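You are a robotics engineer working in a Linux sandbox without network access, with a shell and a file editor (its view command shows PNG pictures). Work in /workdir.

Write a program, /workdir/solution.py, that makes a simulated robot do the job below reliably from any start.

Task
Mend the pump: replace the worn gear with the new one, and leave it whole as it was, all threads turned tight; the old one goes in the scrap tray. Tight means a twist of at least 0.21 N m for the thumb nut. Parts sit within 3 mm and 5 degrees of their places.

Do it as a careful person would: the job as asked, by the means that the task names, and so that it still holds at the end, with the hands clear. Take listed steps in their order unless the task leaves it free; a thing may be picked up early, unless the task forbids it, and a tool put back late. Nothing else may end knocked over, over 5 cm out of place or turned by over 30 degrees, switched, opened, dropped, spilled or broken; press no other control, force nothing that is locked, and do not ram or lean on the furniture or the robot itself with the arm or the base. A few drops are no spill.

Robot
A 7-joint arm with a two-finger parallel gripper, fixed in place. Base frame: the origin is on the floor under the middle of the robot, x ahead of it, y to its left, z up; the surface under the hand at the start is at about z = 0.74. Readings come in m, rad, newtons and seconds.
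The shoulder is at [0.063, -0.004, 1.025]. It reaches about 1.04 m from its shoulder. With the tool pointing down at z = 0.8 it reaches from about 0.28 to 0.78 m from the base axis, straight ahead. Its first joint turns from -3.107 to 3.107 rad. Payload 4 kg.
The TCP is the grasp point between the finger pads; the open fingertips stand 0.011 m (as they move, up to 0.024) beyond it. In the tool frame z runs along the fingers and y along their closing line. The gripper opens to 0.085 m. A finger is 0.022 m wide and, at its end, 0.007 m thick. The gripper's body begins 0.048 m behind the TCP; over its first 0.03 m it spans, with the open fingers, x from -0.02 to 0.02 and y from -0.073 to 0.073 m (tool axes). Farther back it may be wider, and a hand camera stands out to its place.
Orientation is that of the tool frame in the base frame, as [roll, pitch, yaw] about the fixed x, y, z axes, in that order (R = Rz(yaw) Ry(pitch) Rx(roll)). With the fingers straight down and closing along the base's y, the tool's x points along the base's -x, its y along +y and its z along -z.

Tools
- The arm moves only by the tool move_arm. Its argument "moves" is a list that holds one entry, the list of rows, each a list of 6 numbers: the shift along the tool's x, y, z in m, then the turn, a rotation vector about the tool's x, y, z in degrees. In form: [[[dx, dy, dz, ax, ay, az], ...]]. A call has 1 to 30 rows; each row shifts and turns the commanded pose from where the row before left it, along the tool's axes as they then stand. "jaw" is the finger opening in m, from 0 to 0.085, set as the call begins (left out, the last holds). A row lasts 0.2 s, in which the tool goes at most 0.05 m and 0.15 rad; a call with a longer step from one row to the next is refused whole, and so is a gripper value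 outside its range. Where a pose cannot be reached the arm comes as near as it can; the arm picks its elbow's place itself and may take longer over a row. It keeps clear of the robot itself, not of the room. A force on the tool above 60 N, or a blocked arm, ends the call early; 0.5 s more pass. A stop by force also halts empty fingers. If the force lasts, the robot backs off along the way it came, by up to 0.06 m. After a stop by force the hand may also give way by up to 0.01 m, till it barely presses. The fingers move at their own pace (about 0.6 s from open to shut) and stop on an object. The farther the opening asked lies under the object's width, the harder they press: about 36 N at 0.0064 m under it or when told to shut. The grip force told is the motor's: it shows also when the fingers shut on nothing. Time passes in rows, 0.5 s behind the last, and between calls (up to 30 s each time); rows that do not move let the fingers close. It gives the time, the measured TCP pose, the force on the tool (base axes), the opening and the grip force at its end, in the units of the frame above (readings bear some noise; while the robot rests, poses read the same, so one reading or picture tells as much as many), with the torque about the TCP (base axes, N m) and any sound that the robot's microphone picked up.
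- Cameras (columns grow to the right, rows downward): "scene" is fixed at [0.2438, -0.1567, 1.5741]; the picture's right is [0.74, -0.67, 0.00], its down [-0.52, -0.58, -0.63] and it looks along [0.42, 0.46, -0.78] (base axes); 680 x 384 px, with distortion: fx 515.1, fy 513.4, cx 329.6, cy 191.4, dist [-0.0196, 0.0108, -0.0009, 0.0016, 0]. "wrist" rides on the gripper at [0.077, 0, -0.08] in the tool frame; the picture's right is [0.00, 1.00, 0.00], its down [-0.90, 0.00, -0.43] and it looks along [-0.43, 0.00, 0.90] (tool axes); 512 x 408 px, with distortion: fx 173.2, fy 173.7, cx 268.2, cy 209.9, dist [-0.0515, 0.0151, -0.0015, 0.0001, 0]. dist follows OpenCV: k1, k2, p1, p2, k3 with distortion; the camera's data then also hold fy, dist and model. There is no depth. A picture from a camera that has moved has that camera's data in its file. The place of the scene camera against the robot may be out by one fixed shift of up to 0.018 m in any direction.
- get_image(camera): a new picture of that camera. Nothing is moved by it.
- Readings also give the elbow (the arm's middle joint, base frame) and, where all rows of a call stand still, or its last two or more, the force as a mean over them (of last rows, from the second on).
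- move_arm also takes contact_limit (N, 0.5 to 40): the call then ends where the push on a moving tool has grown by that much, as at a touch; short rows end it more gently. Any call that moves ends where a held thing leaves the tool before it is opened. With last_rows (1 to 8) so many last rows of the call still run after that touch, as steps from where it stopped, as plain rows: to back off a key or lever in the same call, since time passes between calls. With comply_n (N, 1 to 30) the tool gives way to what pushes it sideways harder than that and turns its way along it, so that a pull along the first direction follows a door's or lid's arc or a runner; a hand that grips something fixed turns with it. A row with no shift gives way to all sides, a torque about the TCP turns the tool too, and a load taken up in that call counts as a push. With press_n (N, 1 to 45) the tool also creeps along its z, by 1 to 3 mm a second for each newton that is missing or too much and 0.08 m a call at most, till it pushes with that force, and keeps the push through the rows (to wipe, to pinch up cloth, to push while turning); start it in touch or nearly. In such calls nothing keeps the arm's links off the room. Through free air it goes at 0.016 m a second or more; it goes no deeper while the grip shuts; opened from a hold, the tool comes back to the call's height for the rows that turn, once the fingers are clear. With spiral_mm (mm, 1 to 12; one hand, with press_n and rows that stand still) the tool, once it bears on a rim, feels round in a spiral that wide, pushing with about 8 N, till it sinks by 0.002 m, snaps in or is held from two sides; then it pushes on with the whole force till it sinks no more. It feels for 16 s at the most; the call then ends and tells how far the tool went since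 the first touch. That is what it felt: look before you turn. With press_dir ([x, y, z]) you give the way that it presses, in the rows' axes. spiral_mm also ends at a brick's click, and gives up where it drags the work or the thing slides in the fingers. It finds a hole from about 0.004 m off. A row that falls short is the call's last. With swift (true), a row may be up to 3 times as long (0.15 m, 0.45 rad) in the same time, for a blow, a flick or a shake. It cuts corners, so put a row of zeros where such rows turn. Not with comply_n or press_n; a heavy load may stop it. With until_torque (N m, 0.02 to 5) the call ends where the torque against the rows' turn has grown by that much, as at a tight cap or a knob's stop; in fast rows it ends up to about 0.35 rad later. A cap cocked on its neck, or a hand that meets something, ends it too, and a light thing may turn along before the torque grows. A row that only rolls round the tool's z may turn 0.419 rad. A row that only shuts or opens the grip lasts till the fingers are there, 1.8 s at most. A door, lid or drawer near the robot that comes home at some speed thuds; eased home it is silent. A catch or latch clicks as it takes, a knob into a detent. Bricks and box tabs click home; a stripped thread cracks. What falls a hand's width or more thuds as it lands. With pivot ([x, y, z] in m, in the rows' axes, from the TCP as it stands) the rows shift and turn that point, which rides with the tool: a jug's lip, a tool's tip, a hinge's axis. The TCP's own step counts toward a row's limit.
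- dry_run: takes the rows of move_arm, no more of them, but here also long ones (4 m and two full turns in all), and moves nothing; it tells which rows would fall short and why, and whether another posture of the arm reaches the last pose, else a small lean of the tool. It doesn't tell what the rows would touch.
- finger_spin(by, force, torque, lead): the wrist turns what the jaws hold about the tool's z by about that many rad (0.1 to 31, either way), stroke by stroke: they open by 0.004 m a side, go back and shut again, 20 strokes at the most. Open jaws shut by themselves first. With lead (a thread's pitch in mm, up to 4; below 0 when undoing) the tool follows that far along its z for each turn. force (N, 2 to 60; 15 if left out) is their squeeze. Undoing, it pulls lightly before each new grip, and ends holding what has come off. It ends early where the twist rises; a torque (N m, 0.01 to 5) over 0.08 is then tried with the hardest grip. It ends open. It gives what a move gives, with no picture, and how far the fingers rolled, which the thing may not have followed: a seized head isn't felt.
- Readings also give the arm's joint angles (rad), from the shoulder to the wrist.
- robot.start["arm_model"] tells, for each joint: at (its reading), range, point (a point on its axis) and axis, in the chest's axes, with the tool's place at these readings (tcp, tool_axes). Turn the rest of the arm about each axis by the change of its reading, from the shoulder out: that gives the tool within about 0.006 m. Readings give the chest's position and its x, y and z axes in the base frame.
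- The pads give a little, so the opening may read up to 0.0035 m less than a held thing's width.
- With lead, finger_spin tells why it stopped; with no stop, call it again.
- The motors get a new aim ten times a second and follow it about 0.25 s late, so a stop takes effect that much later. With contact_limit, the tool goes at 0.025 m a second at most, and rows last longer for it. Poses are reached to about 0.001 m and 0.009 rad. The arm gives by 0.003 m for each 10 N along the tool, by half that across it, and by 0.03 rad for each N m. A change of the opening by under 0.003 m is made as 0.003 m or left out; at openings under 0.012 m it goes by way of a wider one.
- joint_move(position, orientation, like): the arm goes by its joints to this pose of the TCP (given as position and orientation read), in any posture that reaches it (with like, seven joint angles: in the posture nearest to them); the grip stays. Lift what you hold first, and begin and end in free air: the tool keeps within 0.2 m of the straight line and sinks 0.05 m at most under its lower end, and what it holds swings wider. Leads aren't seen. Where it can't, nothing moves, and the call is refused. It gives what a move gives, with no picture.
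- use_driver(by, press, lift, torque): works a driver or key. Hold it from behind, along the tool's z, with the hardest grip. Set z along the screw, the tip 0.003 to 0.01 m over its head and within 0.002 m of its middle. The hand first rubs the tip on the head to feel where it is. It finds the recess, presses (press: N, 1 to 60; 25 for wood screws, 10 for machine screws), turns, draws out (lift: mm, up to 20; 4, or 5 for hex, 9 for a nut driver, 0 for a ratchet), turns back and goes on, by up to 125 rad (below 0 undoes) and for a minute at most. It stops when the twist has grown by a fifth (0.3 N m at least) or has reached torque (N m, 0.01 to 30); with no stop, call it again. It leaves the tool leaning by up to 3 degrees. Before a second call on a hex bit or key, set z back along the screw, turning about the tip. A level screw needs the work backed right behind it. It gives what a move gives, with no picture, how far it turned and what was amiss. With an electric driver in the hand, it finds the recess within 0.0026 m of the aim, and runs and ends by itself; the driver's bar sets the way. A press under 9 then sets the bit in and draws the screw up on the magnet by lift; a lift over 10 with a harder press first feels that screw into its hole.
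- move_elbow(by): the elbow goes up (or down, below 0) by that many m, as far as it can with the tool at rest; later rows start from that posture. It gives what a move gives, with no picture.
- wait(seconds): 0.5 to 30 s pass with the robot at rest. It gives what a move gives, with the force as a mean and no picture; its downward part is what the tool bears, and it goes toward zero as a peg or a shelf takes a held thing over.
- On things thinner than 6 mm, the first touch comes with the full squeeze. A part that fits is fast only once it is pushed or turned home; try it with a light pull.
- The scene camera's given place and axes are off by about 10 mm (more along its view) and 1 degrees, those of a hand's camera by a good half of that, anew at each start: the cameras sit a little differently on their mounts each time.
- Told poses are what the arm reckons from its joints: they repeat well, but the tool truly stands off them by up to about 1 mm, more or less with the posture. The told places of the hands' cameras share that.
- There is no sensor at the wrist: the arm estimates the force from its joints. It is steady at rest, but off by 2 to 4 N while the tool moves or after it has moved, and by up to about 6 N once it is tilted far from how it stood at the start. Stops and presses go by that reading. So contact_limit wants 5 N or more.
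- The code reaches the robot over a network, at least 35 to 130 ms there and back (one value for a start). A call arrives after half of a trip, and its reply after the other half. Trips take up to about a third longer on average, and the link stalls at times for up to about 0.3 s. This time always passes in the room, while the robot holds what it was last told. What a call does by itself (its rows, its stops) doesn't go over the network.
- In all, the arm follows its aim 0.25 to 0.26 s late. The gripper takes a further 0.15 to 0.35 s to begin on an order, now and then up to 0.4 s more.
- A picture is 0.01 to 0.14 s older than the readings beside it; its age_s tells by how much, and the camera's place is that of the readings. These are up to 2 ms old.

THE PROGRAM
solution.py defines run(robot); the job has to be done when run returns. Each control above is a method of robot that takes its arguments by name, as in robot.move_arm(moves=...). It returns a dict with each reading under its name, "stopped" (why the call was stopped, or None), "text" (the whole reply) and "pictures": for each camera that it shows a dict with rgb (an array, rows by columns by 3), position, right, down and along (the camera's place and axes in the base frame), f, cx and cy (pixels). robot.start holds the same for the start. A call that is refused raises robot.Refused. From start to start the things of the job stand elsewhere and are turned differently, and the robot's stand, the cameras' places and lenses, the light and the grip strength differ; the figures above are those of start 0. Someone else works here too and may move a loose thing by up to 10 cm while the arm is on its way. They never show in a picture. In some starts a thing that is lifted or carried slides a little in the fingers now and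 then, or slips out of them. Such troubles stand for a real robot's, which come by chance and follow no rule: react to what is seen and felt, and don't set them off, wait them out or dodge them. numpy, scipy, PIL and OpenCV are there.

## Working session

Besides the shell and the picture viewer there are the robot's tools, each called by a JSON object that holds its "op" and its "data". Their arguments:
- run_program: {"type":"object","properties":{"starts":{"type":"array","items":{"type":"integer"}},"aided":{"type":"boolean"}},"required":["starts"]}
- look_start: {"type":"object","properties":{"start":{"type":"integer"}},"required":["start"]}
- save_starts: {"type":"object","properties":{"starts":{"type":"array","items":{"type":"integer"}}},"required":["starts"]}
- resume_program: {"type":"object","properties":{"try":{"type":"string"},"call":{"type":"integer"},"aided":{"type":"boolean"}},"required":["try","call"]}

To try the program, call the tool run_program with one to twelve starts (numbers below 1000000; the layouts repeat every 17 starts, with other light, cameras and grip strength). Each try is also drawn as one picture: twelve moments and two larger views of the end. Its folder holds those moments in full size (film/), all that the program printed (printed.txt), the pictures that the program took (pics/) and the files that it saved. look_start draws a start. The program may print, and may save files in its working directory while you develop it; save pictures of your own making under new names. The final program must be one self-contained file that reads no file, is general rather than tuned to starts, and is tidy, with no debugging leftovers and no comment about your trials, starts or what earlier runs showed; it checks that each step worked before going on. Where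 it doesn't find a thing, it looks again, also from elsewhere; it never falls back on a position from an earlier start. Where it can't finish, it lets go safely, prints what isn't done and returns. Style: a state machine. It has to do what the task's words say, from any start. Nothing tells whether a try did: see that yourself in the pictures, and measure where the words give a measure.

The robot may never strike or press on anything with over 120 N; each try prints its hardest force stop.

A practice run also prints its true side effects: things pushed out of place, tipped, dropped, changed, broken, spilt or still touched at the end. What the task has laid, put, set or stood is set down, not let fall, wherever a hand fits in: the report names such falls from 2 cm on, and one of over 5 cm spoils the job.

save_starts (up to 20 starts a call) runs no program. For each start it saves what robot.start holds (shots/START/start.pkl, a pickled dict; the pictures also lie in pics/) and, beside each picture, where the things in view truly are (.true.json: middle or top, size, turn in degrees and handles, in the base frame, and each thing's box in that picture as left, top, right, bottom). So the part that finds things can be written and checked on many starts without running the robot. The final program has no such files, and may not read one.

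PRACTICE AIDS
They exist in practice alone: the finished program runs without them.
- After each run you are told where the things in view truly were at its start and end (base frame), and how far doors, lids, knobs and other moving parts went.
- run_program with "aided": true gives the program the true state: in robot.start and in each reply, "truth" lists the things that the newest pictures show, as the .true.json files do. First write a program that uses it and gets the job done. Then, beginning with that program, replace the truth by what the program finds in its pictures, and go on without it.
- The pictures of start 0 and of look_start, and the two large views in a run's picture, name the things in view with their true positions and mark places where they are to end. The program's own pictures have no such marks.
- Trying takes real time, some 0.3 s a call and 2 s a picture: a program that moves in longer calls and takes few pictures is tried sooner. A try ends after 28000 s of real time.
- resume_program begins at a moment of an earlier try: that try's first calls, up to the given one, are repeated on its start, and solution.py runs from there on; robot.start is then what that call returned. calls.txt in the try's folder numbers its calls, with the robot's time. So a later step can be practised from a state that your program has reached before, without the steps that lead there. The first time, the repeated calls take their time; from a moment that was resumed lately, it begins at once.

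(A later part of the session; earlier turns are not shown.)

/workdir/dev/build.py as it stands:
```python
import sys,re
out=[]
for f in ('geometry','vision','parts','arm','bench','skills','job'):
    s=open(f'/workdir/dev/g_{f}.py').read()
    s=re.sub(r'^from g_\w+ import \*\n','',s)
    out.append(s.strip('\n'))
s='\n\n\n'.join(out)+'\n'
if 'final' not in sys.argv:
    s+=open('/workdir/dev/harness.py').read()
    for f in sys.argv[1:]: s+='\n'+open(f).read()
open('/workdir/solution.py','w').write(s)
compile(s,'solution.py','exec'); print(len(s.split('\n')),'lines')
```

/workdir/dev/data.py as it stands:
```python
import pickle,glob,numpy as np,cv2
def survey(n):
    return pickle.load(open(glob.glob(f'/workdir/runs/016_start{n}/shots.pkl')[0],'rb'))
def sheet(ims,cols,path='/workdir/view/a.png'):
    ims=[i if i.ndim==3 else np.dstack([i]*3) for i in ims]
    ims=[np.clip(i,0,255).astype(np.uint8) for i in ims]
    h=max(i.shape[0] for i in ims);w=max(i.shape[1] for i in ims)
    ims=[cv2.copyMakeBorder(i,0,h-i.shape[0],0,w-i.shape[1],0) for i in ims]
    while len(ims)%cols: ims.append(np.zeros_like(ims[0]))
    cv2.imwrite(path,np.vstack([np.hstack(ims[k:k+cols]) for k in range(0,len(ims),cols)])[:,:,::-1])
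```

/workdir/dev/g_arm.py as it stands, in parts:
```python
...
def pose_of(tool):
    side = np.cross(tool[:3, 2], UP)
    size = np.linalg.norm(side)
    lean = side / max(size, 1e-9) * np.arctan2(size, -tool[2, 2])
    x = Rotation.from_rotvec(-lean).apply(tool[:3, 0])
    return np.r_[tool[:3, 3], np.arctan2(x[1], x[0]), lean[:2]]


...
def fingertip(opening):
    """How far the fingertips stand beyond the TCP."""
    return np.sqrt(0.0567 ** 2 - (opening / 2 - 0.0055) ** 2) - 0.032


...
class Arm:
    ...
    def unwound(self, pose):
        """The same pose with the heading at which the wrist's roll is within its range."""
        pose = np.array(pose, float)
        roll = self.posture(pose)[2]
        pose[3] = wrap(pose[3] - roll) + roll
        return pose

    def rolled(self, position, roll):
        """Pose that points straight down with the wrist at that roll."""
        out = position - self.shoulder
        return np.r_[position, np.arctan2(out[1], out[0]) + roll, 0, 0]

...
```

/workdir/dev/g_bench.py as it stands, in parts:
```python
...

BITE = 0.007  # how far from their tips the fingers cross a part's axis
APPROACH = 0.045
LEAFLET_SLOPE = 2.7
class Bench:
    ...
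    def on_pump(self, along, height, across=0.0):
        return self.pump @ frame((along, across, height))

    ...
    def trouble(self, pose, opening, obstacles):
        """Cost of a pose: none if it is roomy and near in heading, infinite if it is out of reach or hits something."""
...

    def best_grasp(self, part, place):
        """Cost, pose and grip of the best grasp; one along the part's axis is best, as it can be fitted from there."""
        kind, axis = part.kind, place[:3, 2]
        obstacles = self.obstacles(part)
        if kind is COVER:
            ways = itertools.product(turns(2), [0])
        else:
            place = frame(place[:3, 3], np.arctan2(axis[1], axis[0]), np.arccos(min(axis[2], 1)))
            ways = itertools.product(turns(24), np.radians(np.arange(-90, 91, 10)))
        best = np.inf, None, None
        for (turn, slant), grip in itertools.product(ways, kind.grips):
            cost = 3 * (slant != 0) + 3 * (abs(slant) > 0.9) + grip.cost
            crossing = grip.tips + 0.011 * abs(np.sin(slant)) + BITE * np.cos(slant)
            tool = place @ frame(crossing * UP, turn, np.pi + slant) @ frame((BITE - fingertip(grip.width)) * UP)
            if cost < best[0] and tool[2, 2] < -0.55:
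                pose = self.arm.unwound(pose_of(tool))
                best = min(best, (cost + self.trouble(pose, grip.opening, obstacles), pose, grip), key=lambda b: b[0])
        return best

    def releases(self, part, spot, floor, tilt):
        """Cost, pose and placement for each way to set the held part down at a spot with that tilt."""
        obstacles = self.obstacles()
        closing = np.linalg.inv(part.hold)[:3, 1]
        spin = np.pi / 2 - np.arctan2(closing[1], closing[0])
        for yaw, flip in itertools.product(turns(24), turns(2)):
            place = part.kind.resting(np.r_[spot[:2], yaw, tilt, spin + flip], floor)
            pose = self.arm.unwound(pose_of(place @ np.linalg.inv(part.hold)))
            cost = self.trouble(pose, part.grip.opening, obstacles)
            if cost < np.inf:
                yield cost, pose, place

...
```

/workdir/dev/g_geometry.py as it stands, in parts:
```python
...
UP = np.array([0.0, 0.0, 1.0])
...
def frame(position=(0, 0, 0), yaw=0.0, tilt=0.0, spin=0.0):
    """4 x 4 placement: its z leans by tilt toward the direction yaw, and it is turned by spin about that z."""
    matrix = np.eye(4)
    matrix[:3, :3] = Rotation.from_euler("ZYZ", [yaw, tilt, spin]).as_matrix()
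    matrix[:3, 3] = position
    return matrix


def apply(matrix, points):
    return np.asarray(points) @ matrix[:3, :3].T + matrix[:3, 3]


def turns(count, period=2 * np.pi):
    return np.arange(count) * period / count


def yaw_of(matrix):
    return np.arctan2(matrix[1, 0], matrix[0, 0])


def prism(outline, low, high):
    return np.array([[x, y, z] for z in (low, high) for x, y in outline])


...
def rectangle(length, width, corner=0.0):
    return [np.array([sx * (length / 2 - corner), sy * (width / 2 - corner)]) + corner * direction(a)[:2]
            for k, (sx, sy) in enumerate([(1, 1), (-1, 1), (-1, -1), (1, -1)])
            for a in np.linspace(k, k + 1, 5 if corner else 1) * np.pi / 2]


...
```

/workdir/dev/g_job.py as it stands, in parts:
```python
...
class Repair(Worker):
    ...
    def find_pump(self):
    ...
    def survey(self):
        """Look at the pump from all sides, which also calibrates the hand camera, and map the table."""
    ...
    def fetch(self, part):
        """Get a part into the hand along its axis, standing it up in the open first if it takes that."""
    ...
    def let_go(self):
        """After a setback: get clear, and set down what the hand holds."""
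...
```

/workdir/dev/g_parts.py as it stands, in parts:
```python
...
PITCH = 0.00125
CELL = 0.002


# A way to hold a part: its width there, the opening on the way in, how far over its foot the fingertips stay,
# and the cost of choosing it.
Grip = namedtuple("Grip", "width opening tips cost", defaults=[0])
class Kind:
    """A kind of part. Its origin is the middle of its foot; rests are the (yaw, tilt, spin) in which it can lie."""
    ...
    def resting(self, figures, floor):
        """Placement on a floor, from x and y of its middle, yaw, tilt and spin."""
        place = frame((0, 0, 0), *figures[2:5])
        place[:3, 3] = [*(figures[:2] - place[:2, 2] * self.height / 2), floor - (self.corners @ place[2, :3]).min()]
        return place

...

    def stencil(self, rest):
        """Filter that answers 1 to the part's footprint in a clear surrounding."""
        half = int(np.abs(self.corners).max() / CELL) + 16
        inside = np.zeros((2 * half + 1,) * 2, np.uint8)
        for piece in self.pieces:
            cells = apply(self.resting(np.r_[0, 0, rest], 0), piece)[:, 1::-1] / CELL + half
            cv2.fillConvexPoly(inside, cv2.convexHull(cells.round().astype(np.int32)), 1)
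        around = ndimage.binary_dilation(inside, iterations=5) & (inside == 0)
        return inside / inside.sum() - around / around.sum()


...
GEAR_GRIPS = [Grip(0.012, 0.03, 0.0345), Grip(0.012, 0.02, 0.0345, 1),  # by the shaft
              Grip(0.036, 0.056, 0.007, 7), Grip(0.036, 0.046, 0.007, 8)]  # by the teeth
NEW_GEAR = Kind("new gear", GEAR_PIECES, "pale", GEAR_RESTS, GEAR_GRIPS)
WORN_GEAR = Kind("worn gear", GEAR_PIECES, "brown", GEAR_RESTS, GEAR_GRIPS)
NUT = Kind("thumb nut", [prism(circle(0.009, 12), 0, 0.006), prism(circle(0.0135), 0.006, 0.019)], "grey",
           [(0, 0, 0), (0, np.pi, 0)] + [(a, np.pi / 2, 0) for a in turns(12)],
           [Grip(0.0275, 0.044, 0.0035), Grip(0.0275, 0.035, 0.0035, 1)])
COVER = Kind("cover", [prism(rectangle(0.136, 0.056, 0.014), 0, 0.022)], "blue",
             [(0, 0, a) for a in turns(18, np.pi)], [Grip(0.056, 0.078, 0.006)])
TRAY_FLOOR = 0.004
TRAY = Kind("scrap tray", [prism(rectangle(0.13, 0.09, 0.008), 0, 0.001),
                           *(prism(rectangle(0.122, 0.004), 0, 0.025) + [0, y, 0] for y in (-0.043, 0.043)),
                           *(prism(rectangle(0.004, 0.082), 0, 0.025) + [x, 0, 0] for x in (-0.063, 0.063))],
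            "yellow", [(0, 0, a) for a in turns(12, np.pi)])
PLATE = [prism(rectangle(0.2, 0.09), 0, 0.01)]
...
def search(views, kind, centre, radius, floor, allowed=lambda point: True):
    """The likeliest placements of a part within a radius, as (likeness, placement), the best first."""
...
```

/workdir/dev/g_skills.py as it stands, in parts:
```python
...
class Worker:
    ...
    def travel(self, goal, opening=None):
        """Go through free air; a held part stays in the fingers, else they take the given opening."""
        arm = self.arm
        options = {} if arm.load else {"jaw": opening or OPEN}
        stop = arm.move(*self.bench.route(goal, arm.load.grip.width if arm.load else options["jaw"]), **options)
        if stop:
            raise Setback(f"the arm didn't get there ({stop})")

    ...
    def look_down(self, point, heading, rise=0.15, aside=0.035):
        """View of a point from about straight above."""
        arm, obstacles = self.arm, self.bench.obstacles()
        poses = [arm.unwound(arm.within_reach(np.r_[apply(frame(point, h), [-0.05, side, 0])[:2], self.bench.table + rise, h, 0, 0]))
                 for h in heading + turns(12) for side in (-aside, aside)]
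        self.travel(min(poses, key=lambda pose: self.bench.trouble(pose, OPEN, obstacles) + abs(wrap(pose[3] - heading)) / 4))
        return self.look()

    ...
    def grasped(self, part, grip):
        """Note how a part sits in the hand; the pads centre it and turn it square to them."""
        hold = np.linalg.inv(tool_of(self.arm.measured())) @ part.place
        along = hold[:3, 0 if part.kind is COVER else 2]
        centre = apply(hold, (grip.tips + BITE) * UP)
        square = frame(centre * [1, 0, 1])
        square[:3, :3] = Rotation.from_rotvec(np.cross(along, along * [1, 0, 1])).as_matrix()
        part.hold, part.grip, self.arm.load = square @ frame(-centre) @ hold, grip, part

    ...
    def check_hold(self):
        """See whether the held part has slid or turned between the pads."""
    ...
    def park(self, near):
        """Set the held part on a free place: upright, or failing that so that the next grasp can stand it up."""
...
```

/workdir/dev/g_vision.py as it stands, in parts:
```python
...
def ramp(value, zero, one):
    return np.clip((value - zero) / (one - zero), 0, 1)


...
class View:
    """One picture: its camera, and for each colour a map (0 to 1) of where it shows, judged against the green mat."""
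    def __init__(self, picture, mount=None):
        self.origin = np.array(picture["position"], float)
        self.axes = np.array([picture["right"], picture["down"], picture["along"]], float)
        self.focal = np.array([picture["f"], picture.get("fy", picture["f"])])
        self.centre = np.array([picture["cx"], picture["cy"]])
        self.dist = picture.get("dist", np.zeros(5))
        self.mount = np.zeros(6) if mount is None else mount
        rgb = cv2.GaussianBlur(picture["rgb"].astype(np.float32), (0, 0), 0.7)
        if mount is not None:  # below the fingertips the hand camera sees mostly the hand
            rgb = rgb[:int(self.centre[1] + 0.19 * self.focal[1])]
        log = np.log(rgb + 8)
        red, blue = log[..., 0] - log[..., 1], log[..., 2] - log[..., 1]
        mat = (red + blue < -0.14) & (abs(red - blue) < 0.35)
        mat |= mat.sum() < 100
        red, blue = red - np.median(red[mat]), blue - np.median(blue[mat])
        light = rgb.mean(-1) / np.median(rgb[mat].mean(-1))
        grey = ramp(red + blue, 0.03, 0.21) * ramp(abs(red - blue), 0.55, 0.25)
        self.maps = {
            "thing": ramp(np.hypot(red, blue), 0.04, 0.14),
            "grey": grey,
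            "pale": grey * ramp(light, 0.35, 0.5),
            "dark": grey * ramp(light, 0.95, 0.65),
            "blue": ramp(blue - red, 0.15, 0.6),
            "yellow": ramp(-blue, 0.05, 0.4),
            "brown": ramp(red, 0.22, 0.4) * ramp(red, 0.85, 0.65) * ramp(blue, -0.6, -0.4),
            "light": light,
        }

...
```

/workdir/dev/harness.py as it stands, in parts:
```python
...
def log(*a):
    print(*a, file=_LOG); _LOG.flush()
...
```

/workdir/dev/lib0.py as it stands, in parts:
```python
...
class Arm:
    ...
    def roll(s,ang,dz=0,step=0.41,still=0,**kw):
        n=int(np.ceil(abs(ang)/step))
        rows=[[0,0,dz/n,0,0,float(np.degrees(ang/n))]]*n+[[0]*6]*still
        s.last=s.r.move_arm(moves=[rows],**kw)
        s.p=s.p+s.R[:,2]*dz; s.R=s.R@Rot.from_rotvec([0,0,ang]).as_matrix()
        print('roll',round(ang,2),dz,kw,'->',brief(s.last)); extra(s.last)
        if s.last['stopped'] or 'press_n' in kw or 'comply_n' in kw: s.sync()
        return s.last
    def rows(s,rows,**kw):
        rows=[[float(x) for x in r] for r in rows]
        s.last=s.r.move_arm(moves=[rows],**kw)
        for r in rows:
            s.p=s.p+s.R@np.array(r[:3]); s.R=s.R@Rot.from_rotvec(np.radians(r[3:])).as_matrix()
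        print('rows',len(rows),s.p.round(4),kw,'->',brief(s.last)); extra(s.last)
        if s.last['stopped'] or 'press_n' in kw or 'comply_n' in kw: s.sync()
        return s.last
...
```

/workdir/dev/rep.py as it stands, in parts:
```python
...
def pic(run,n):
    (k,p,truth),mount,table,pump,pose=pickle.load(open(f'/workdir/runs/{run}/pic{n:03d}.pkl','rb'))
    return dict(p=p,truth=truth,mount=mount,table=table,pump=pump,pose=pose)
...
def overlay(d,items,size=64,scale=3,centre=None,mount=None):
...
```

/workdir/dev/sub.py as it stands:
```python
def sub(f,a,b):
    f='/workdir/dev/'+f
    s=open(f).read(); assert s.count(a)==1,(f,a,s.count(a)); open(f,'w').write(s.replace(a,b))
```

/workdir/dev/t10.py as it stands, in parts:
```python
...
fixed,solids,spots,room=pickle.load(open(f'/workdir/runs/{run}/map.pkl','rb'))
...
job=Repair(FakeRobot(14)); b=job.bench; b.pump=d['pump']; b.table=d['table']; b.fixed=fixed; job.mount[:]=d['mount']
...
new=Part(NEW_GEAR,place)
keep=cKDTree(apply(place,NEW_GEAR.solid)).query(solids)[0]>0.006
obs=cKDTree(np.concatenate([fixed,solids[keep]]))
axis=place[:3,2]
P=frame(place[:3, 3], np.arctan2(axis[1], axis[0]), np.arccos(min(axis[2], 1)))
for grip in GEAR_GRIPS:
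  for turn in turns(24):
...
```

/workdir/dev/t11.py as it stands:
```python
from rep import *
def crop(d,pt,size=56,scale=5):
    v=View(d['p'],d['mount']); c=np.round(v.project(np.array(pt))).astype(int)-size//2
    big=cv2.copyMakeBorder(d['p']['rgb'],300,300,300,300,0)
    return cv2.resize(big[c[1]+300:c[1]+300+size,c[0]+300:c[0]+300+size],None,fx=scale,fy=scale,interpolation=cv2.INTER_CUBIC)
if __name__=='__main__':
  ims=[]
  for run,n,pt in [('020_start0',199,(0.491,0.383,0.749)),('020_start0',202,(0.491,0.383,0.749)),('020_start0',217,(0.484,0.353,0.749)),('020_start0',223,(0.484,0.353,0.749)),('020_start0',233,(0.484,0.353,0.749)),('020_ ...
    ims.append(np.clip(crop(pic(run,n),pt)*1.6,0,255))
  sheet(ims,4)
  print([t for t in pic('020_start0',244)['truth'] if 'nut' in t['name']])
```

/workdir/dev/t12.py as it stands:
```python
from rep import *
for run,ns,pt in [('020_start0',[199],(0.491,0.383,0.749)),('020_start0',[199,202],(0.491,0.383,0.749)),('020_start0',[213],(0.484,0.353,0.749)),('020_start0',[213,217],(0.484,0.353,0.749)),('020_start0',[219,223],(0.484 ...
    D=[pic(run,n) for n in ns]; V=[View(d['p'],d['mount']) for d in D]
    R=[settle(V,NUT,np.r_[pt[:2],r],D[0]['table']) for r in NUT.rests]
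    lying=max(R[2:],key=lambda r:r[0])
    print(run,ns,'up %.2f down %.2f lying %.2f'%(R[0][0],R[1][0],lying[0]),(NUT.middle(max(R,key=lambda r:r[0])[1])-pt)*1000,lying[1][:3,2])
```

```bash
cd /workdir/dev; cat > t13.py <<'EOF'
from rep import *
from t11 import crop
ims=[];rows=[[],[],[]]
for run,n,pt in [('020_start0',199,(0.491,0.383,0.749)),('020_start0',202,(0.491,0.383,0.749)),('020_start0',213,(0.484,0.353,0.749)),('020_start0',223,(0.484,0.353,0.749)),('020_start0',244,(0.457,0.254,0.754)),('020_start12',219,(0.458,-0.463,0.749)),('020_start12',222,(0.458,-0.463,0.749))]:
    d=pic(run,n); v=View(d['p'],d['mount'])
    rows[0].append(crop(d,pt,56,3))
    up=NUT.resting(np.r_[pt[:2],0,0,0],0.74)
    for k,m in enumerate(('grey','thing')):
        e=dict(d); e['p']=dict(d['p']); a=np.zeros(d['p']['rgb'].shape,np.uint8); a[:v.maps[m].shape[0]]=(v.maps[m]*200)[...,None]; e['p']['rgb']=a
        rows[k+1].append(overlay(e,[(NUT,up)],56,3,pt))
sheet(sum(rows,[]),7)
EOF
python3 t13.py
```

```text
/workdir/dev/g_vision.py:35: RuntimeWarning: divide by zero encountered in divide
  light = rgb.mean(-1) / np.median(rgb[mat].mean(-1))
/workdir/dev/g_vision.py:35: RuntimeWarning: invalid value encountered in divide
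  light = rgb.mean(-1) / np.median(rgb[mat].mean(-1))
```

View /workdir/view/a.png

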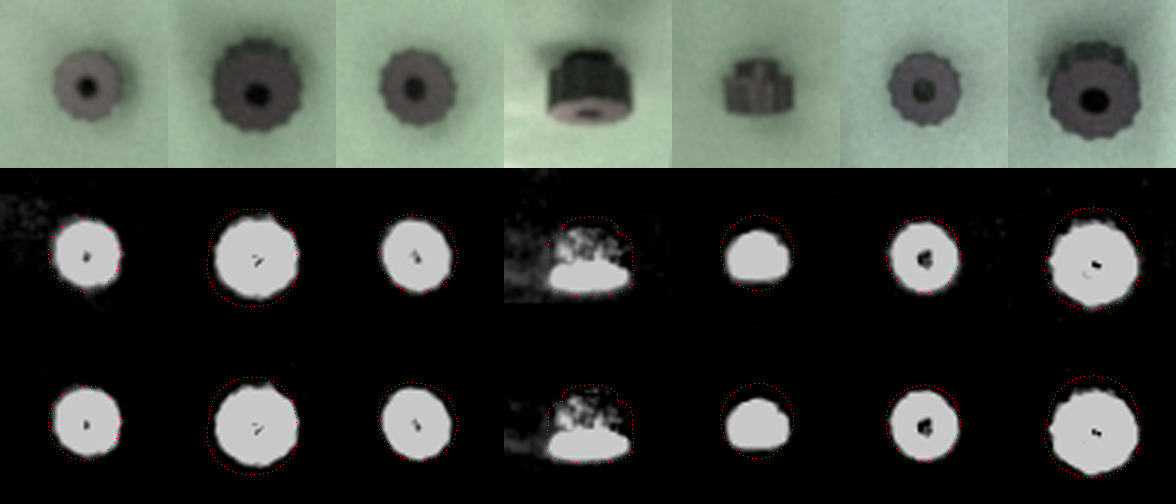

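```bash
cd /workdir/dev; cat > t13.py <<'EOF'
from rep import *
from t11 import crop
import warnings; warnings.simplefilter('ignore')
def maps(d):
    rgb=cv2.GaussianBlur(d['p']['rgb'].astype(np.float32),(0,0),0.7)
    ex=rgb[...,1]-(rgb[...,0]+rgb[...,2])/2
    L=rgb.mean(-1)
    v=View(d['p'],d['mount']); h=v.maps['thing'].shape[0]; ex=ex[:h]; L=L[:h]
    mat=(v.maps['thing']<0.3).astype(np.float32)
    loc=lambda a:cv2.GaussianBlur(a*mat,(0,0),12)/(cv2.GaussianBlur(mat,(0,0),12)+1e-6)
    return [ramp(ex/loc(ex),0.9,0.1), np.maximum(v.maps['grey'],ramp(L/loc(L),0.85,0.5))]
CASES=[('020_start0',199,(0.491,0.383,0.749)),('020_start0',202,(0.491,0.383,0.749)),('020_start0',213,(0.484,0.353,0.749)),('020_start0',223,(0.484,0.353,0.749)),('020_start0',244,(0.457,0.254,0.754)),('020_start12',219,(0.458,-0.463,0.749)),('020_start12',284,(0.273,-0.498,0.749))]
if __name__=='__main__':
  rows=[[],[],[]]
  for run,n,pt in CASES:
    d=pic(run,n); v=View(d['p'],d['mount'])
    up=NUT.resting(np.r_[pt[:2],0,0,0],0.74)
    rows[0].append(overlay(d,[(NUT,up)],56,3,pt))
    for k,m in enumerate(maps(d)):
        e=dict(d); e['p']=dict(d['p']); a=np.zeros(d['p']['rgb'].shape,np.uint8); a[:m.shape[0]]=(m*200)[...,None]; e['p']['rgb']=a
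        rows[k+1].append(overlay(e,[(NUT,up)],56,3,pt))
  sheet(sum(rows,[]),7)
EOF
python3 t13.py
```

```text
(no output)
```

View /workdir/view/a.png

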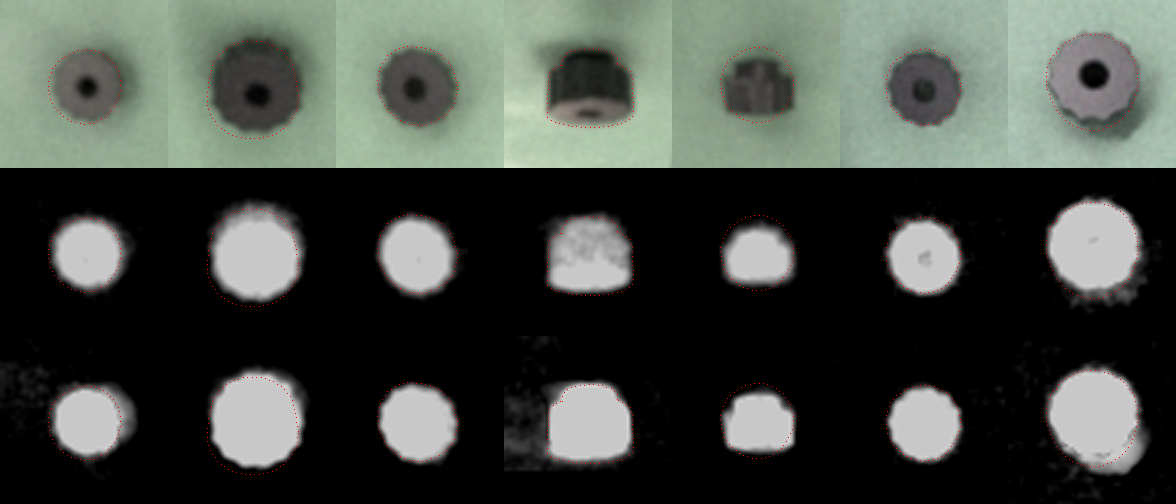

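```bash
cd /workdir/dev; cat > t14.py <<'EOF'
from rep import *
import warnings; warnings.simplefilter('ignore')
ims=[]
for run,n,c in [('019_start14',26,(0.7504,0.0072)),('020_start12',163,(0.1813,-0.6815)),('020_start2',161,(0.682,0.047))]:
    d=pic(run,n); v=View(d['p'],d['mount'])
    K=Kind('t',[np.r_[prism(rectangle(0.13,0.09,0.012),0.024,0.025),prism(rectangle(0.126,0.086,0.012),0.0,0.001)]],'yellow',TRAY.rests)
    r=search([v],K,np.r_[c,0.74],0.03,d['table']); print(r[0][0],r[0][1][:3,3])
    ims.append(overlay(d,[(K,r[0][1])],190,2))
sheet(ims,3)
EOF
python3 t14.py
```

```text
0.8938977 [0.7512 0.0098 0.7404]
0.9360625 [ 0.1821 -0.6813  0.7384]
0.87010175 [0.6807 0.0468 0.739 ]
```

View /workdir/view/a.png

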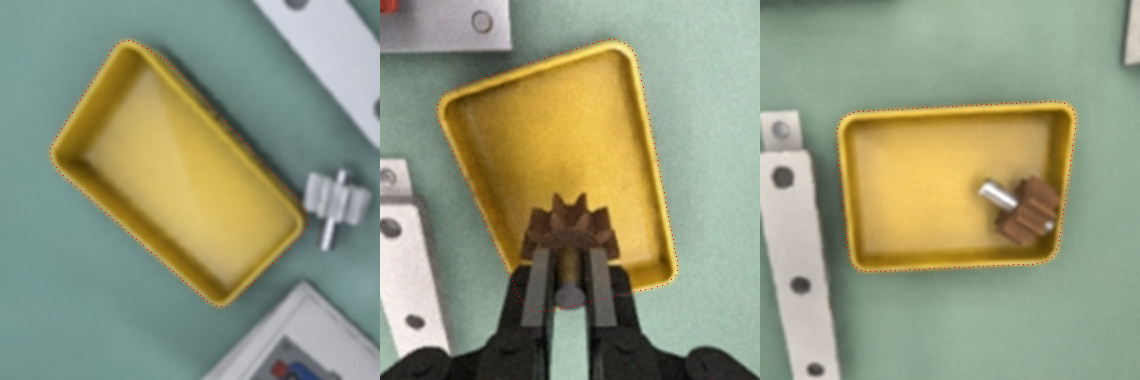

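```bash
cd /workdir/dev; python3 - <<'EOF'
from sub import sub
sub('g_parts.py','''TRAY = Kind("scrap tray", [prism(rectangle(0.13, 0.09, 0.008), 0, 0.001),
                           *(prism(rectangle(0.122, 0.004), 0, 0.025) + [0, y, 0] for y in (-0.043, 0.043)),
                           *(prism(rectangle(0.004, 0.082), 0, 0.025) + [x, 0, 0] for x in (-0.063, 0.063))],
            "yellow", [(0, 0, a) for a in turns(12, np.pi)])''',
'''TRAY_RIM = np.array(rectangle(0.129, 0.089, 0.012))
TRAY = Kind("scrap tray", [prism(TRAY_RIM, 0, 0.025)], "yellow", [(0, 0, a) for a in turns(12, np.pi)])
TRAY.solid = np.concatenate([np.linspace(a, b, 30) for height in np.linspace(0.003, 0.025, 6)
                             for a, b in zip(prism(TRAY_RIM, height, height), np.roll(prism(TRAY_RIM, height, height), 1, 0))])''')
sub('g_vision.py','''        self.maps = {
''','''        green = rgb[..., 1] - (rgb[..., 0] + rgb[..., 2]) / 2
        nearby = [cv2.GaussianBlur(layer * (np.hypot(red, blue) < 0.07), (0, 0), 12) + 1e-6 for layer in (green, light / light)]
        self.maps = {
            "solid": ramp(green * nearby[1] / nearby[0], 0.9, 0.1),
''')
sub('g_parts.py','0.006, 0.019)], "grey"','0.006, 0.019)], "solid"')
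EOF
python3 t12.py 2>/dev/null | cut -c1-70; python3 - <<'EOF'
s=open('/workdir/dev/t10.py').read()
s=s.replace("obs=cKDTree(np.concatenate([fixed,solids[keep]]))","T=frame((0.7512,0.0098,0.7404),np.radians(89)); keep&=solids[:,1]>0.1; obs=cKDTree(np.concatenate([fixed,solids[keep],apply(T,TRAY.solid)]))")
open('/workdir/dev/t10.py','w').write(s)
EOF
python3 t10.py 2>/dev/null| grep -E '^0.0(12|36) (0 -90|180 90)|^\(' | cut -c1-200
cat > m_slip.py <<'EOF'
def ring(job, point):
    for k, h in enumerate((0, 1.6, -1.6)):
        try: job.look_down(np.array(point), yaw_of(job.bench.pump) + np.pi / 2 + h, 0.15)
        except Setback as e: log('ring', e)
def MODE(job):
    job.find_pump(); job.survey()
    b = job.bench
    for k in range(3):
        try:
            job.fetch(job.new)
            for u in (-0.06, 0.06):
                job.travel(job.arm.rolled(b.on_pump(u, 0.16)[:3, 3], 0.5))
            job.check_hold()
            job.park(b.on_pump(0.1 * (k - 1), 0, -0.15)[:3, 3])
        except Setback as e:
            print(k, e, job.arm.aim[:3], (np.linalg.inv(b.pump) @ job.new.place)[:3, 3])
            job.let_go()
            ring(job, job.new.middle)
EOF
python3 build.py m_slip.py
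```

```text
020_start0 [199] up 0.79 down 0.80 lying 0.74 [-0.5265  0.4915 -0.1326
020_start0 [199, 202] up 0.76 down 0.78 lying 0.72 [-0.8716  1.6724 -0
020_start0 [213] up 0.78 down 0.81 lying 0.75 [-1.6634  0.9042 -0.1326
020_start0 [213, 217] up 0.77 down 0.76 lying 0.71 [-0.3951 -0.4214 -0
020_start0 [219, 223] up 0.78 down 0.63 lying 0.69 [-0.2833  0.1008 -0
020_start0 [230, 233] up 0.76 down 0.73 lying 0.71 [-0.4198 -0.2709 -0
020_start0 [244] up 0.58 down 0.61 lying 0.77 [ 0.321  -0.3041 -1.0883
020_start0 [244, 246] up 0.57 down 0.60 lying 0.76 [ 0.1217  0.1453 -1
020_start12 [219] up 0.88 down 0.88 lying 0.74 [-1.9777  0.8754 -1.132
020_start12 [219, 222] up 0.82 down 0.78 lying 0.74 [-0.8217 -0.3042 -
020_start12 [280] up 0.86 down 0.88 lying 0.77 [-0.3145  1.7691 -1.132
020_start12 [280, 284] up 0.83 down 0.65 lying 0.69 [-1.0802 -0.3997 -
0.012 0 -90 [ 0.7099  0.089   0.7765 -2.6136 -0.0087  0.015 ] True [ 0.6635  1.1592 -2.756 ] -0.0018 [ 0.     -0.0185  0.0209  0.0038] [0.7189 0.0729 0.7556]
0.012 180 90 [ 0.7099  0.089   0.7765  0.528  -0.0087  0.015 ] True [0.6635 1.1592 0.3856] -0.0212 [ 0.084  0.    -0.094  0.026] [0.7839 0.1322 0.8691]
0.012 0 -90 [ 0.7099  0.089   0.7765 -2.6136 -0.0087  0.015 ] True [ 0.6635  1.1592 -2.756 ] -0.0011 [ 0.008  -0.0135  0.0145  0.0038] [0.7096 0.0732 0.7621]
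0.012 180 90 [ 0.7099  0.089   0.7765  0.528  -0.0087  0.015 ] True [0.6635 1.1592 0.3856] -0.0212 [ 0.084  0.    -0.094  0.026] [0.7839 0.1322 0.8691]
0.036 0 -90 [ 0.6862  0.0752  0.7756 -2.6136 -0.0087  0.015 ] True [ 0.6382  1.0721 -2.7405] -0.0024 [-0.008  -0.0315  0.01    0.0038] [0.7088 0.0519 0.7654]
0.036 180 90 [ 0.6862  0.0752  0.7756  0.528  -0.0087  0.015 ] True [0.6382 1.0721 0.4011] -0.0024 [0.008  0.0315 0.01   0.0038] [0.7088 0.0519 0.7654]
0.036 0 -90 [ 0.6862  0.0752  0.7756 -2.6136 -0.0087  0.015 ] True [ 0.6382  1.0721 -2.7405] -0.0024 [-0.008  -0.0265  0.0189  0.0038] [0.7061 0.0562 0.7565]
0.036 180 90 [ 0.6862  0.0752  0.7756  0.528  -0.0087  0.015 ] True [0.6382 1.0721 0.4011] -0.0024 [0.008  0.0265 0.0189 0.0038] [0.7061 0.0562 0.7565]
(inf, None, None)
1216 lines
```

```bash
cd /workdir/dev; python3 - <<'EOF'
from sub import sub
sub('g_parts.py','''# A way to hold a part: its width there, the opening on the way in, how far over its foot the fingertips stay,
# and the cost of choosing it.''','''# A way to hold a part: its width there, the opening on the way in, how far over its foot the fingertips stay
# (None if the fingers close on its two ends), and the cost of choosing it.''')
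sub('g_parts.py','''Grip(0.036, 0.046, 0.007, 8)]  # by the teeth''','''Grip(0.036, 0.046, 0.007, 8),  # by the teeth
              Grip(0.05, 0.062, None, 12)]''')
sub('g_parts.py','Grip(0.0275, 0.035, 0.0035, 1)]','Grip(0.0275, 0.035, 0.0035, 1), Grip(0.019, 0.029, None, 8)]')
s=open('g_bench.py').read()
a=s.index('    def best_grasp'); b=s.index('    def releases')
s=s[:a]+'''    def best_grasp(self, part, place):
        """Cost, pose and grip of the best way to take a part that stands at a place."""
        obstacles = self.obstacles(part)
        best = np.inf, None, None
        for cost, tool, grip in part.kind.grasps(place):
            if cost < best[0] and tool[2, 2] < -0.55:
                pose = self.arm.unwound(pose_of(tool @ frame((BITE - fingertip(grip.width)) * UP)))
                best = min(best, (cost + self.trouble(pose, grip.opening, obstacles), pose, grip), key=lambda b: b[0])
        return best

'''+s[b:]
s=s.replace("BITE = 0.007  # how far from their tips the fingers cross a part's axis\n","")
s=s.replace('''        closing = np.linalg.inv(part.hold)[:3, 1]
        spin = np.pi / 2 - np.arctan2(closing[1], closing[0])
''','''        level = part.hold[0 if part.grip.tips is None else 1, :3]  # the tool's axis that stays level
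        spin = np.pi / 2 - np.arctan2(level[1], level[0])
''')
open('g_bench.py','w').write(s)
sub('g_parts.py','CELL = 0.002\n',"CELL = 0.002\nBITE = 0.007  # how far from their tips the fingers cross a part's axis\n")
sub('g_parts.py','''    def stencil(''','''    def grasps(self, place):
        """Cost, frame of the bite and grip for each grasp; one along the axis is best, as it lets the part be fitted."""
        ways = [(0, 0), (np.pi, 0)]
        if self is not COVER:
            place = frame(place[:3, 3], np.arctan2(place[1, 2], place[0, 2]), np.arccos(np.clip(place[2, 2], -1, 1)))
            ways = itertools.product(turns(24), np.radians(np.arange(-90, 91, 10)))
        for (turn, slant), grip in itertools.product(ways, self.grips):
            if grip.tips is not None:
                crossing = grip.tips + 0.011 * abs(np.sin(slant)) + BITE * np.cos(slant)
                yield (grip.cost + 3 * (slant != 0) + 3 * (abs(slant) > 0.9),
                       place @ frame(crossing * UP, turn, np.pi + slant), grip)
            elif abs(slant) > 1.5:
                yield grip.cost, place @ frame(self.height / 2 * UP, turn, slant, np.pi / 2), grip

    def stencil(''')
sub('g_skills.py','''        centre = apply(hold, (grip.tips + BITE) * UP)
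        square = frame(centre * [1, 0, 1])
        square[:3, :3] = Rotation.from_rotvec(np.cross(along, along * [1, 0, 1])).as_matrix()
        part.hold, part.grip, self.arm.load = square @ frame(-centre) @ hold, grip, part''','''        if grip.tips is not None:
            centre = apply(hold, (grip.tips + BITE) * UP)
            square = frame(centre * [1, 0, 1])
            square[:3, :3] = Rotation.from_rotvec(np.cross(along, along * [1, 0, 1])).as_matrix()
            hold = square @ frame(-centre) @ hold
        part.hold, part.grip, self.arm.load = hold, grip, part''')
sub('g_vision.py','light = rgb.mean(-1) / np.median(rgb[mat].mean(-1))','light = (rgb.mean(-1) + 1) / np.median(rgb[mat].mean(-1) + 1)')
s=open('t10.py').read(); s=s.replace('for grip in GEAR_GRIPS:','for grip in []:'); open('t10.py','w').write(s)
EOF
python3 t10.py; python3 build.py m_slip.py
```

```text
[[-0.1167 -0.4898  0.864   0.6704]
 [ 0.1658  0.8481  0.5032  0.066 ]
 [-0.9792  0.202  -0.0178  0.7596]
 [ 0.      0.      0.      1.    ]]
(np.float64(12.28282439607048), array([ 0.6922,  0.0787,  0.7734, -1.0435, -0.0089,  0.0154]), Grip(width=0.05, opening=0.062, tips=None, cost=12))
1224 lines
```

{"op": "run_program", "data": {"starts": [14,1,5,7,8,10,11,16,21,22,23,26], "aided": true}}

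```text
start 14: the program ran to its end; ended at 155 s after 98 calls; force stops 0; side effects: none; picture: runs/021_start14/film.png
truly, at the start (base frame, m): new gear middle [0.691, 0.08, 0.758], turned -59.0 degrees; pump gasket middle [0.66, 0.25, 0.791], turned -90.0 degrees; pump cover middle [0.66, 0.25, 0.797], turned -90.0 degrees; thumb nut middle [0.66, 0.304, 0.817], turned -90.0 degrees; thumb nut middle [0.66, 0.196, 0.817], turned -90.0 degrees; scrap tray top [0.751, 0.01, 0.744], turned -91.0 degrees
truly, at the end (base frame, m): new gear middle [0.508, 0.15, 0.765], turned -151.0 degrees; pump gasket middle [0.66, 0.25, 0.791], turned -90.0 degrees; pump cover middle [0.66, 0.25, 0.797], turned -90.0 degrees; thumb nut middle [0.66, 0.304, 0.817], turned -90.0 degrees; thumb nut middle [0.66, 0.196, 0.817], turned -90.0 degrees; scrap tray top [0.751, 0.01, 0.744], turned -91.0 degrees; scrap tray middle [0.751, 0.01, 0.752], turned -91.0 degrees; leaflet middle [0.838, 0.31, 0.873], turned -89.0 degrees

start 1: the program ran to its end; ended at 121 s after 76 calls; force stops 0; side effects: none; picture: runs/021_start1/film.png
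truly, at the start (base frame, m): new gear middle [0.48, -0.002, 0.765], turned 180.0 degrees; pump gasket middle [0.61, 0.2, 0.791], turned -90.0 degrees; pump cover middle [0.61, 0.2, 0.797], turned -90.0 degrees; thumb nut middle [0.61, 0.254, 0.817], turned -90.0 degrees; thumb nut middle [0.61, 0.146, 0.817], turned -90.0 degrees; scrap tray top [0.7, -0.04, 0.744], turned -90.0 degrees; scrap tray middle [0.7, -0.04, 0.752], turned -90.0 degrees
truly, at the end (base frame, m): new gear middle [0.457, 0.1, 0.765], turned -10.0 degrees; pump gasket middle [0.61, 0.2, 0.791], turned -90.0 degrees; pump cover middle [0.61, 0.2, 0.797], turned -90.0 degrees; thumb nut middle [0.61, 0.254, 0.817], turned -90.0 degrees; thumb nut middle [0.61, 0.146, 0.817], turned -90.0 degrees; scrap tray top [0.7, -0.04, 0.744], turned -90.0 degrees; scrap tray middle [0.7, -0.04, 0.752], turned -90.0 degrees; leaflet middle [0.779, 0.353, 0.873], turned -84.0 degrees

start 5: the program ran to its end; ended at 113 s after 71 calls; force stops 0; side effects: none; picture: runs/021_start5/film.png
truly, at the start (base frame, m): new gear middle [0.495, 0.127, 0.765], turned -117.0 degrees; pump gasket middle [0.61, 0.3, 0.791], turned -90.0 degrees; pump cover middle [0.61, 0.3, 0.797], turned -90.0 degrees; thumb nut middle [0.61, 0.354, 0.817], turned -90.0 degrees; thumb nut middle [0.61, 0.246, 0.817], turned -90.0 degrees; scrap tray top [0.7, 0.06, 0.744], turned -90.0 degrees
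truly, at the end (base frame, m): new gear middle [0.457, 0.2, 0.765], turned 48.0 degrees; pump gasket middle [0.61, 0.3, 0.791], turned -90.0 degrees; pump cover middle [0.61, 0.3, 0.797], turned -90.0 degrees; thumb nut middle [0.61, 0.354, 0.817], turned -90.0 degrees; thumb nut middle [0.61, 0.246, 0.817], turned -90.0 degrees; scrap tray top [0.7, 0.06, 0.744], turned -90.0 degrees; scrap tray middle [0.7, 0.06, 0.752], turned -90.0 degrees; leaflet middle [0.827, 0.414, 0.873], turned -90.0 degrees

start 7: the program ran to its end; ended at 115 s after 70 calls; force stops 0; side effects: none; picture: runs/021_start7/film.png
truly, at the start (base frame, m): new gear middle [0.733, 0.184, 0.765], turned 123.0 degrees; pump gasket middle [0.66, 0.3, 0.791], turned -90.0 degrees; pump cover middle [0.66, 0.3, 0.797], turned -90.0 degrees; thumb nut middle [0.66, 0.354, 0.817], turned -90.0 degrees; thumb nut middle [0.66, 0.246, 0.817], turned -90.0 degrees; scrap tray top [0.533, 0.237, 0.744], turned -151.0 degrees; scrap tray middle [0.533, 0.237, 0.752], turned -151.0 degrees
truly, at the end (base frame, m): new gear middle [0.548, 0.125, 0.765], turned -72.0 degrees; pump gasket middle [0.66, 0.3, 0.791], turned -90.0 degrees; pump cover middle [0.66, 0.3, 0.797], turned -90.0 degrees; thumb nut middle [0.66, 0.354, 0.817], turned -90.0 degrees; thumb nut middle [0.66, 0.246, 0.817], turned -90.0 degrees; scrap tray top [0.533, 0.237, 0.744], turned -151.0 degrees; scrap tray middle [0.533, 0.237, 0.752], turned -151.0 degrees

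start 8: the program ran to its end; ended at 141 s after 72 calls; force stops 0; side effects: none; picture: runs/021_start8/film.png
truly, at the start (base frame, m): new gear middle [0.683, 0.104, 0.765], turned -10.0 degrees; pump gasket middle [0.61, 0.1, 0.791], turned -90.0 degrees; pump cover middle [0.61, 0.1, 0.797], turned -90.0 degrees; thumb nut middle [0.61, 0.154, 0.817], turned -90.0 degrees; thumb nut middle [0.61, 0.046, 0.817], turned -90.0 degrees; scrap tray top [0.687, -0.065, 0.744], turned -54.0 degrees
truly, at the end (base frame, m): new gear middle [0.457, 0.0, 0.765], turned 20.0 degrees; pump gasket middle [0.61, 0.1, 0.791], turned -90.0 degrees; pump cover middle [0.61, 0.1, 0.797], turned -90.0 degrees; thumb nut middle [0.61, 0.154, 0.817], turned -90.0 degrees; thumb nut middle [0.61, 0.046, 0.817], turned -90.0 degrees; scrap tray top [0.687, -0.065, 0.744], turned -54.0 degrees; scrap tray middle [0.687, -0.065, 0.752], turned -54.0 degrees; leaflet middle [0.876, 0.174, 0.873], turned -90.0 degrees

start 10: the program ran to its end; ended at 124 s after 73 calls; force stops 0; side effects: none; picture: runs/021_start10/film.png
truly, at the start (base frame, m): new gear middle [0.457, 0.24, 0.765], turned 146.0 degrees; pump gasket middle [0.61, 0.3, 0.791], turned -90.0 degrees; pump cover middle [0.61, 0.3, 0.797], turned -90.0 degrees; thumb nut middle [0.61, 0.354, 0.817], turned -90.0 degrees; thumb nut middle [0.61, 0.246, 0.817], turned -90.0 degrees; scrap tray top [0.486, 0.128, 0.744], turned -5.0 degrees; scrap tray middle [0.486, 0.128, 0.752], turned -5.0 degrees
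truly, at the end (base frame, m): new gear middle [0.378, 0.228, 0.765], turned -61.0 degrees; pump gasket middle [0.61, 0.3, 0.791], turned -90.0 degrees; pump cover middle [0.61, 0.3, 0.797], turned -90.0 degrees; thumb nut middle [0.61, 0.354, 0.817], turned -90.0 degrees; thumb nut middle [0.61, 0.246, 0.817], turned -90.0 degrees; scrap tray top [0.486, 0.128, 0.744], turned -5.0 degrees; scrap tray middle [0.486, 0.128, 0.752], turned -5.0 degrees

start 11: the program ran to its end; ended at 116 s after 66 calls; force stops 0; side effects: none; picture: runs/021_start11/film.png
truly, at the start (base frame, m): new gear middle [0.603, 0.218, 0.765], turned 126.0 degrees; pump gasket middle [0.61, 0.35, 0.791], turned -90.0 degrees; pump cover middle [0.61, 0.35, 0.797], turned -90.0 degrees; thumb nut middle [0.61, 0.404, 0.817], turned -90.0 degrees; thumb nut middle [0.61, 0.296, 0.817], turned -90.0 degrees; scrap tray top [0.484, 0.166, 0.744], turned 96.0 degrees
truly, at the end (base frame, m): new gear middle [0.457, 0.29, 0.765], turned -60.0 degrees; pump gasket middle [0.61, 0.35, 0.791], turned -90.0 degrees; pump cover middle [0.61, 0.35, 0.797], turned -90.0 degrees; thumb nut middle [0.61, 0.404, 0.817], turned -90.0 degrees; thumb nut middle [0.61, 0.296, 0.817], turned -90.0 degrees; scrap tray top [0.484, 0.166, 0.744], turned 96.0 degrees; scrap tray middle [0.484, 0.166, 0.752], turned 96.0 degrees; leaflet middle [0.819, 0.414, 0.873], turned -84.0 degrees

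start 16: the program ran to its end; ended at 114 s after 72 calls; force stops 0; side effects: none; picture: runs/021_start16/film.png
truly, at the start (base frame, m): new gear middle [0.69, 0.172, 0.765], turned 155.0 degrees; pump gasket middle [0.66, 0.3, 0.791], turned -90.0 degrees; pump cover middle [0.66, 0.3, 0.797], turned -90.0 degrees; thumb nut middle [0.66, 0.354, 0.817], turned -90.0 degrees; thumb nut middle [0.66, 0.246, 0.817], turned -90.0 degrees; scrap tray top [0.75, 0.06, 0.744], turned -90.0 degrees
truly, at the end (base frame, m): new gear middle [0.506, 0.2, 0.765], turned -56.0 degrees; pump gasket middle [0.66, 0.3, 0.791], turned -90.0 degrees; pump cover middle [0.66, 0.3, 0.797], turned -90.0 degrees; thumb nut middle [0.66, 0.246, 0.817], turned -90.0 degrees; scrap tray top [0.75, 0.06, 0.744], turned -90.0 degrees; scrap tray middle [0.75, 0.06, 0.752], turned -90.0 degrees; leaflet middle [0.859, 0.427, 0.873], turned -94.0 degrees

start 21: the program ran to its end; ended at 145 s after 90 calls; force stops 0; side effects: none; picture: runs/021_start21/film.png
truly, at the start (base frame, m): new gear middle [0.735, 0.334, 0.765], turned -143.0 degrees; pump gasket middle [0.66, 0.3, 0.791], turned -90.0 degrees; pump cover middle [0.66, 0.3, 0.797], turned -90.0 degrees; thumb nut middle [0.66, 0.354, 0.817], turned -90.0 degrees; thumb nut middle [0.66, 0.246, 0.817], turned -90.0 degrees; scrap tray top [0.717, 0.09, 0.744], turned -83.0 degrees; scrap tray middle [0.717, 0.09, 0.752], turned -83.0 degrees
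truly, at the end (base frame, m): new gear middle [0.507, 0.199, 0.765], turned -101.0 degrees; pump gasket middle [0.66, 0.3, 0.791], turned -90.0 degrees; pump cover middle [0.66, 0.3, 0.797], turned -90.0 degrees; thumb nut middle [0.66, 0.354, 0.817], turned -90.0 degrees; thumb nut middle [0.66, 0.246, 0.817], turned -90.0 degrees; scrap tray top [0.717, 0.09, 0.744], turned -83.0 degrees; scrap tray middle [0.717, 0.09, 0.752], turned -83.0 degrees

start 22: the program ran to its end; ended at 118 s after 72 calls; force stops 0; side effects: none; picture: runs/021_start22/film.png
truly, at the start (base frame, m): new gear middle [0.495, 0.127, 0.765], turned -117.0 degrees; pump gasket middle [0.61, 0.3, 0.791], turned -90.0 degrees; pump cover middle [0.61, 0.3, 0.797], turned -90.0 degrees; thumb nut middle [0.61, 0.354, 0.817], turned -90.0 degrees; thumb nut middle [0.61, 0.246, 0.817], turned -90.0 degrees; scrap tray top [0.7, 0.06, 0.744], turned -90.0 degrees; scrap tray middle [0.7, 0.06, 0.752], turned -90.0 degrees
truly, at the end (base frame, m): new gear middle [0.458, 0.2, 0.765], turned 52.0 degrees; pump gasket middle [0.61, 0.3, 0.791], turned -90.0 degrees; pump cover middle [0.61, 0.3, 0.797], turned -90.0 degrees; thumb nut middle [0.61, 0.354, 0.817], turned -90.0 degrees; thumb nut middle [0.61, 0.246, 0.817], turned -90.0 degrees; scrap tray top [0.7, 0.06, 0.744], turned -90.0 degrees; scrap tray middle [0.7, 0.06, 0.752], turned -90.0 degrees; leaflet middle [0.827, 0.415, 0.873], turned -90.0 degrees

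start 23: the program ran to its end; ended at 119 s after 73 calls; force stops 0; side effects: none; picture: runs/021_start23/film.png
truly, at the start (base frame, m): new gear middle [0.579, 0.245, 0.765], turned -39.0 degrees; pump gasket middle [0.66, 0.25, 0.791], turned -90.0 degrees; pump cover middle [0.66, 0.25, 0.797], turned -90.0 degrees; thumb nut middle [0.66, 0.304, 0.817], turned -90.0 degrees; thumb nut middle [0.66, 0.196, 0.817], turned -90.0 degrees; scrap tray top [0.724, 0.06, 0.744], turned 176.0 degrees; scrap tray middle [0.724, 0.06, 0.752], turned 176.0 degrees
truly, at the end (base frame, m): new gear middle [0.507, 0.151, 0.765], turned 20.0 degrees; pump gasket middle [0.66, 0.25, 0.791], turned -90.0 degrees; pump cover middle [0.66, 0.25, 0.797], turned -90.0 degrees; thumb nut middle [0.66, 0.304, 0.817], turned -90.0 degrees; thumb nut middle [0.66, 0.196, 0.817], turned -90.0 degrees; scrap tray top [0.724, 0.06, 0.744], turned 176.0 degrees; scrap tray middle [0.724, 0.06, 0.752], turned 176.0 degrees; leaflet middle [0.892, 0.363, 0.873], turned -101.0 degrees

start 26: the program ran to its end; ended at 145 s after 74 calls; force stops 0; side effects: none; picture: runs/021_start26/film.png
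truly, at the start (base frame, m): new gear middle [0.703, 0.26, 0.765], turned 124.0 degrees; pump gasket middle [0.61, 0.3, 0.791], turned -90.0 degrees; pump cover middle [0.61, 0.3, 0.797], turned -90.0 degrees; thumb nut middle [0.61, 0.354, 0.817], turned -90.0 degrees; thumb nut middle [0.61, 0.246, 0.817], turned -90.0 degrees; scrap tray top [0.7, 0.06, 0.744], turned -90.0 degrees; scrap tray middle [0.7, 0.06, 0.752], turned -90.0 degrees
truly, at the end (base frame, m): new gear middle [0.459, 0.2, 0.765], turned -72.0 degrees; pump gasket middle [0.61, 0.3, 0.791], turned -90.0 degrees; pump cover middle [0.61, 0.3, 0.797], turned -90.0 degrees; thumb nut middle [0.61, 0.354, 0.817], turned -90.0 degrees; thumb nut middle [0.61, 0.246, 0.817], turned -90.0 degrees; scrap tray top [0.7, 0.06, 0.744], turned -90.0 degrees; scrap tray middle [0.7, 0.06, 0.752], turned -90.0 degrees
```

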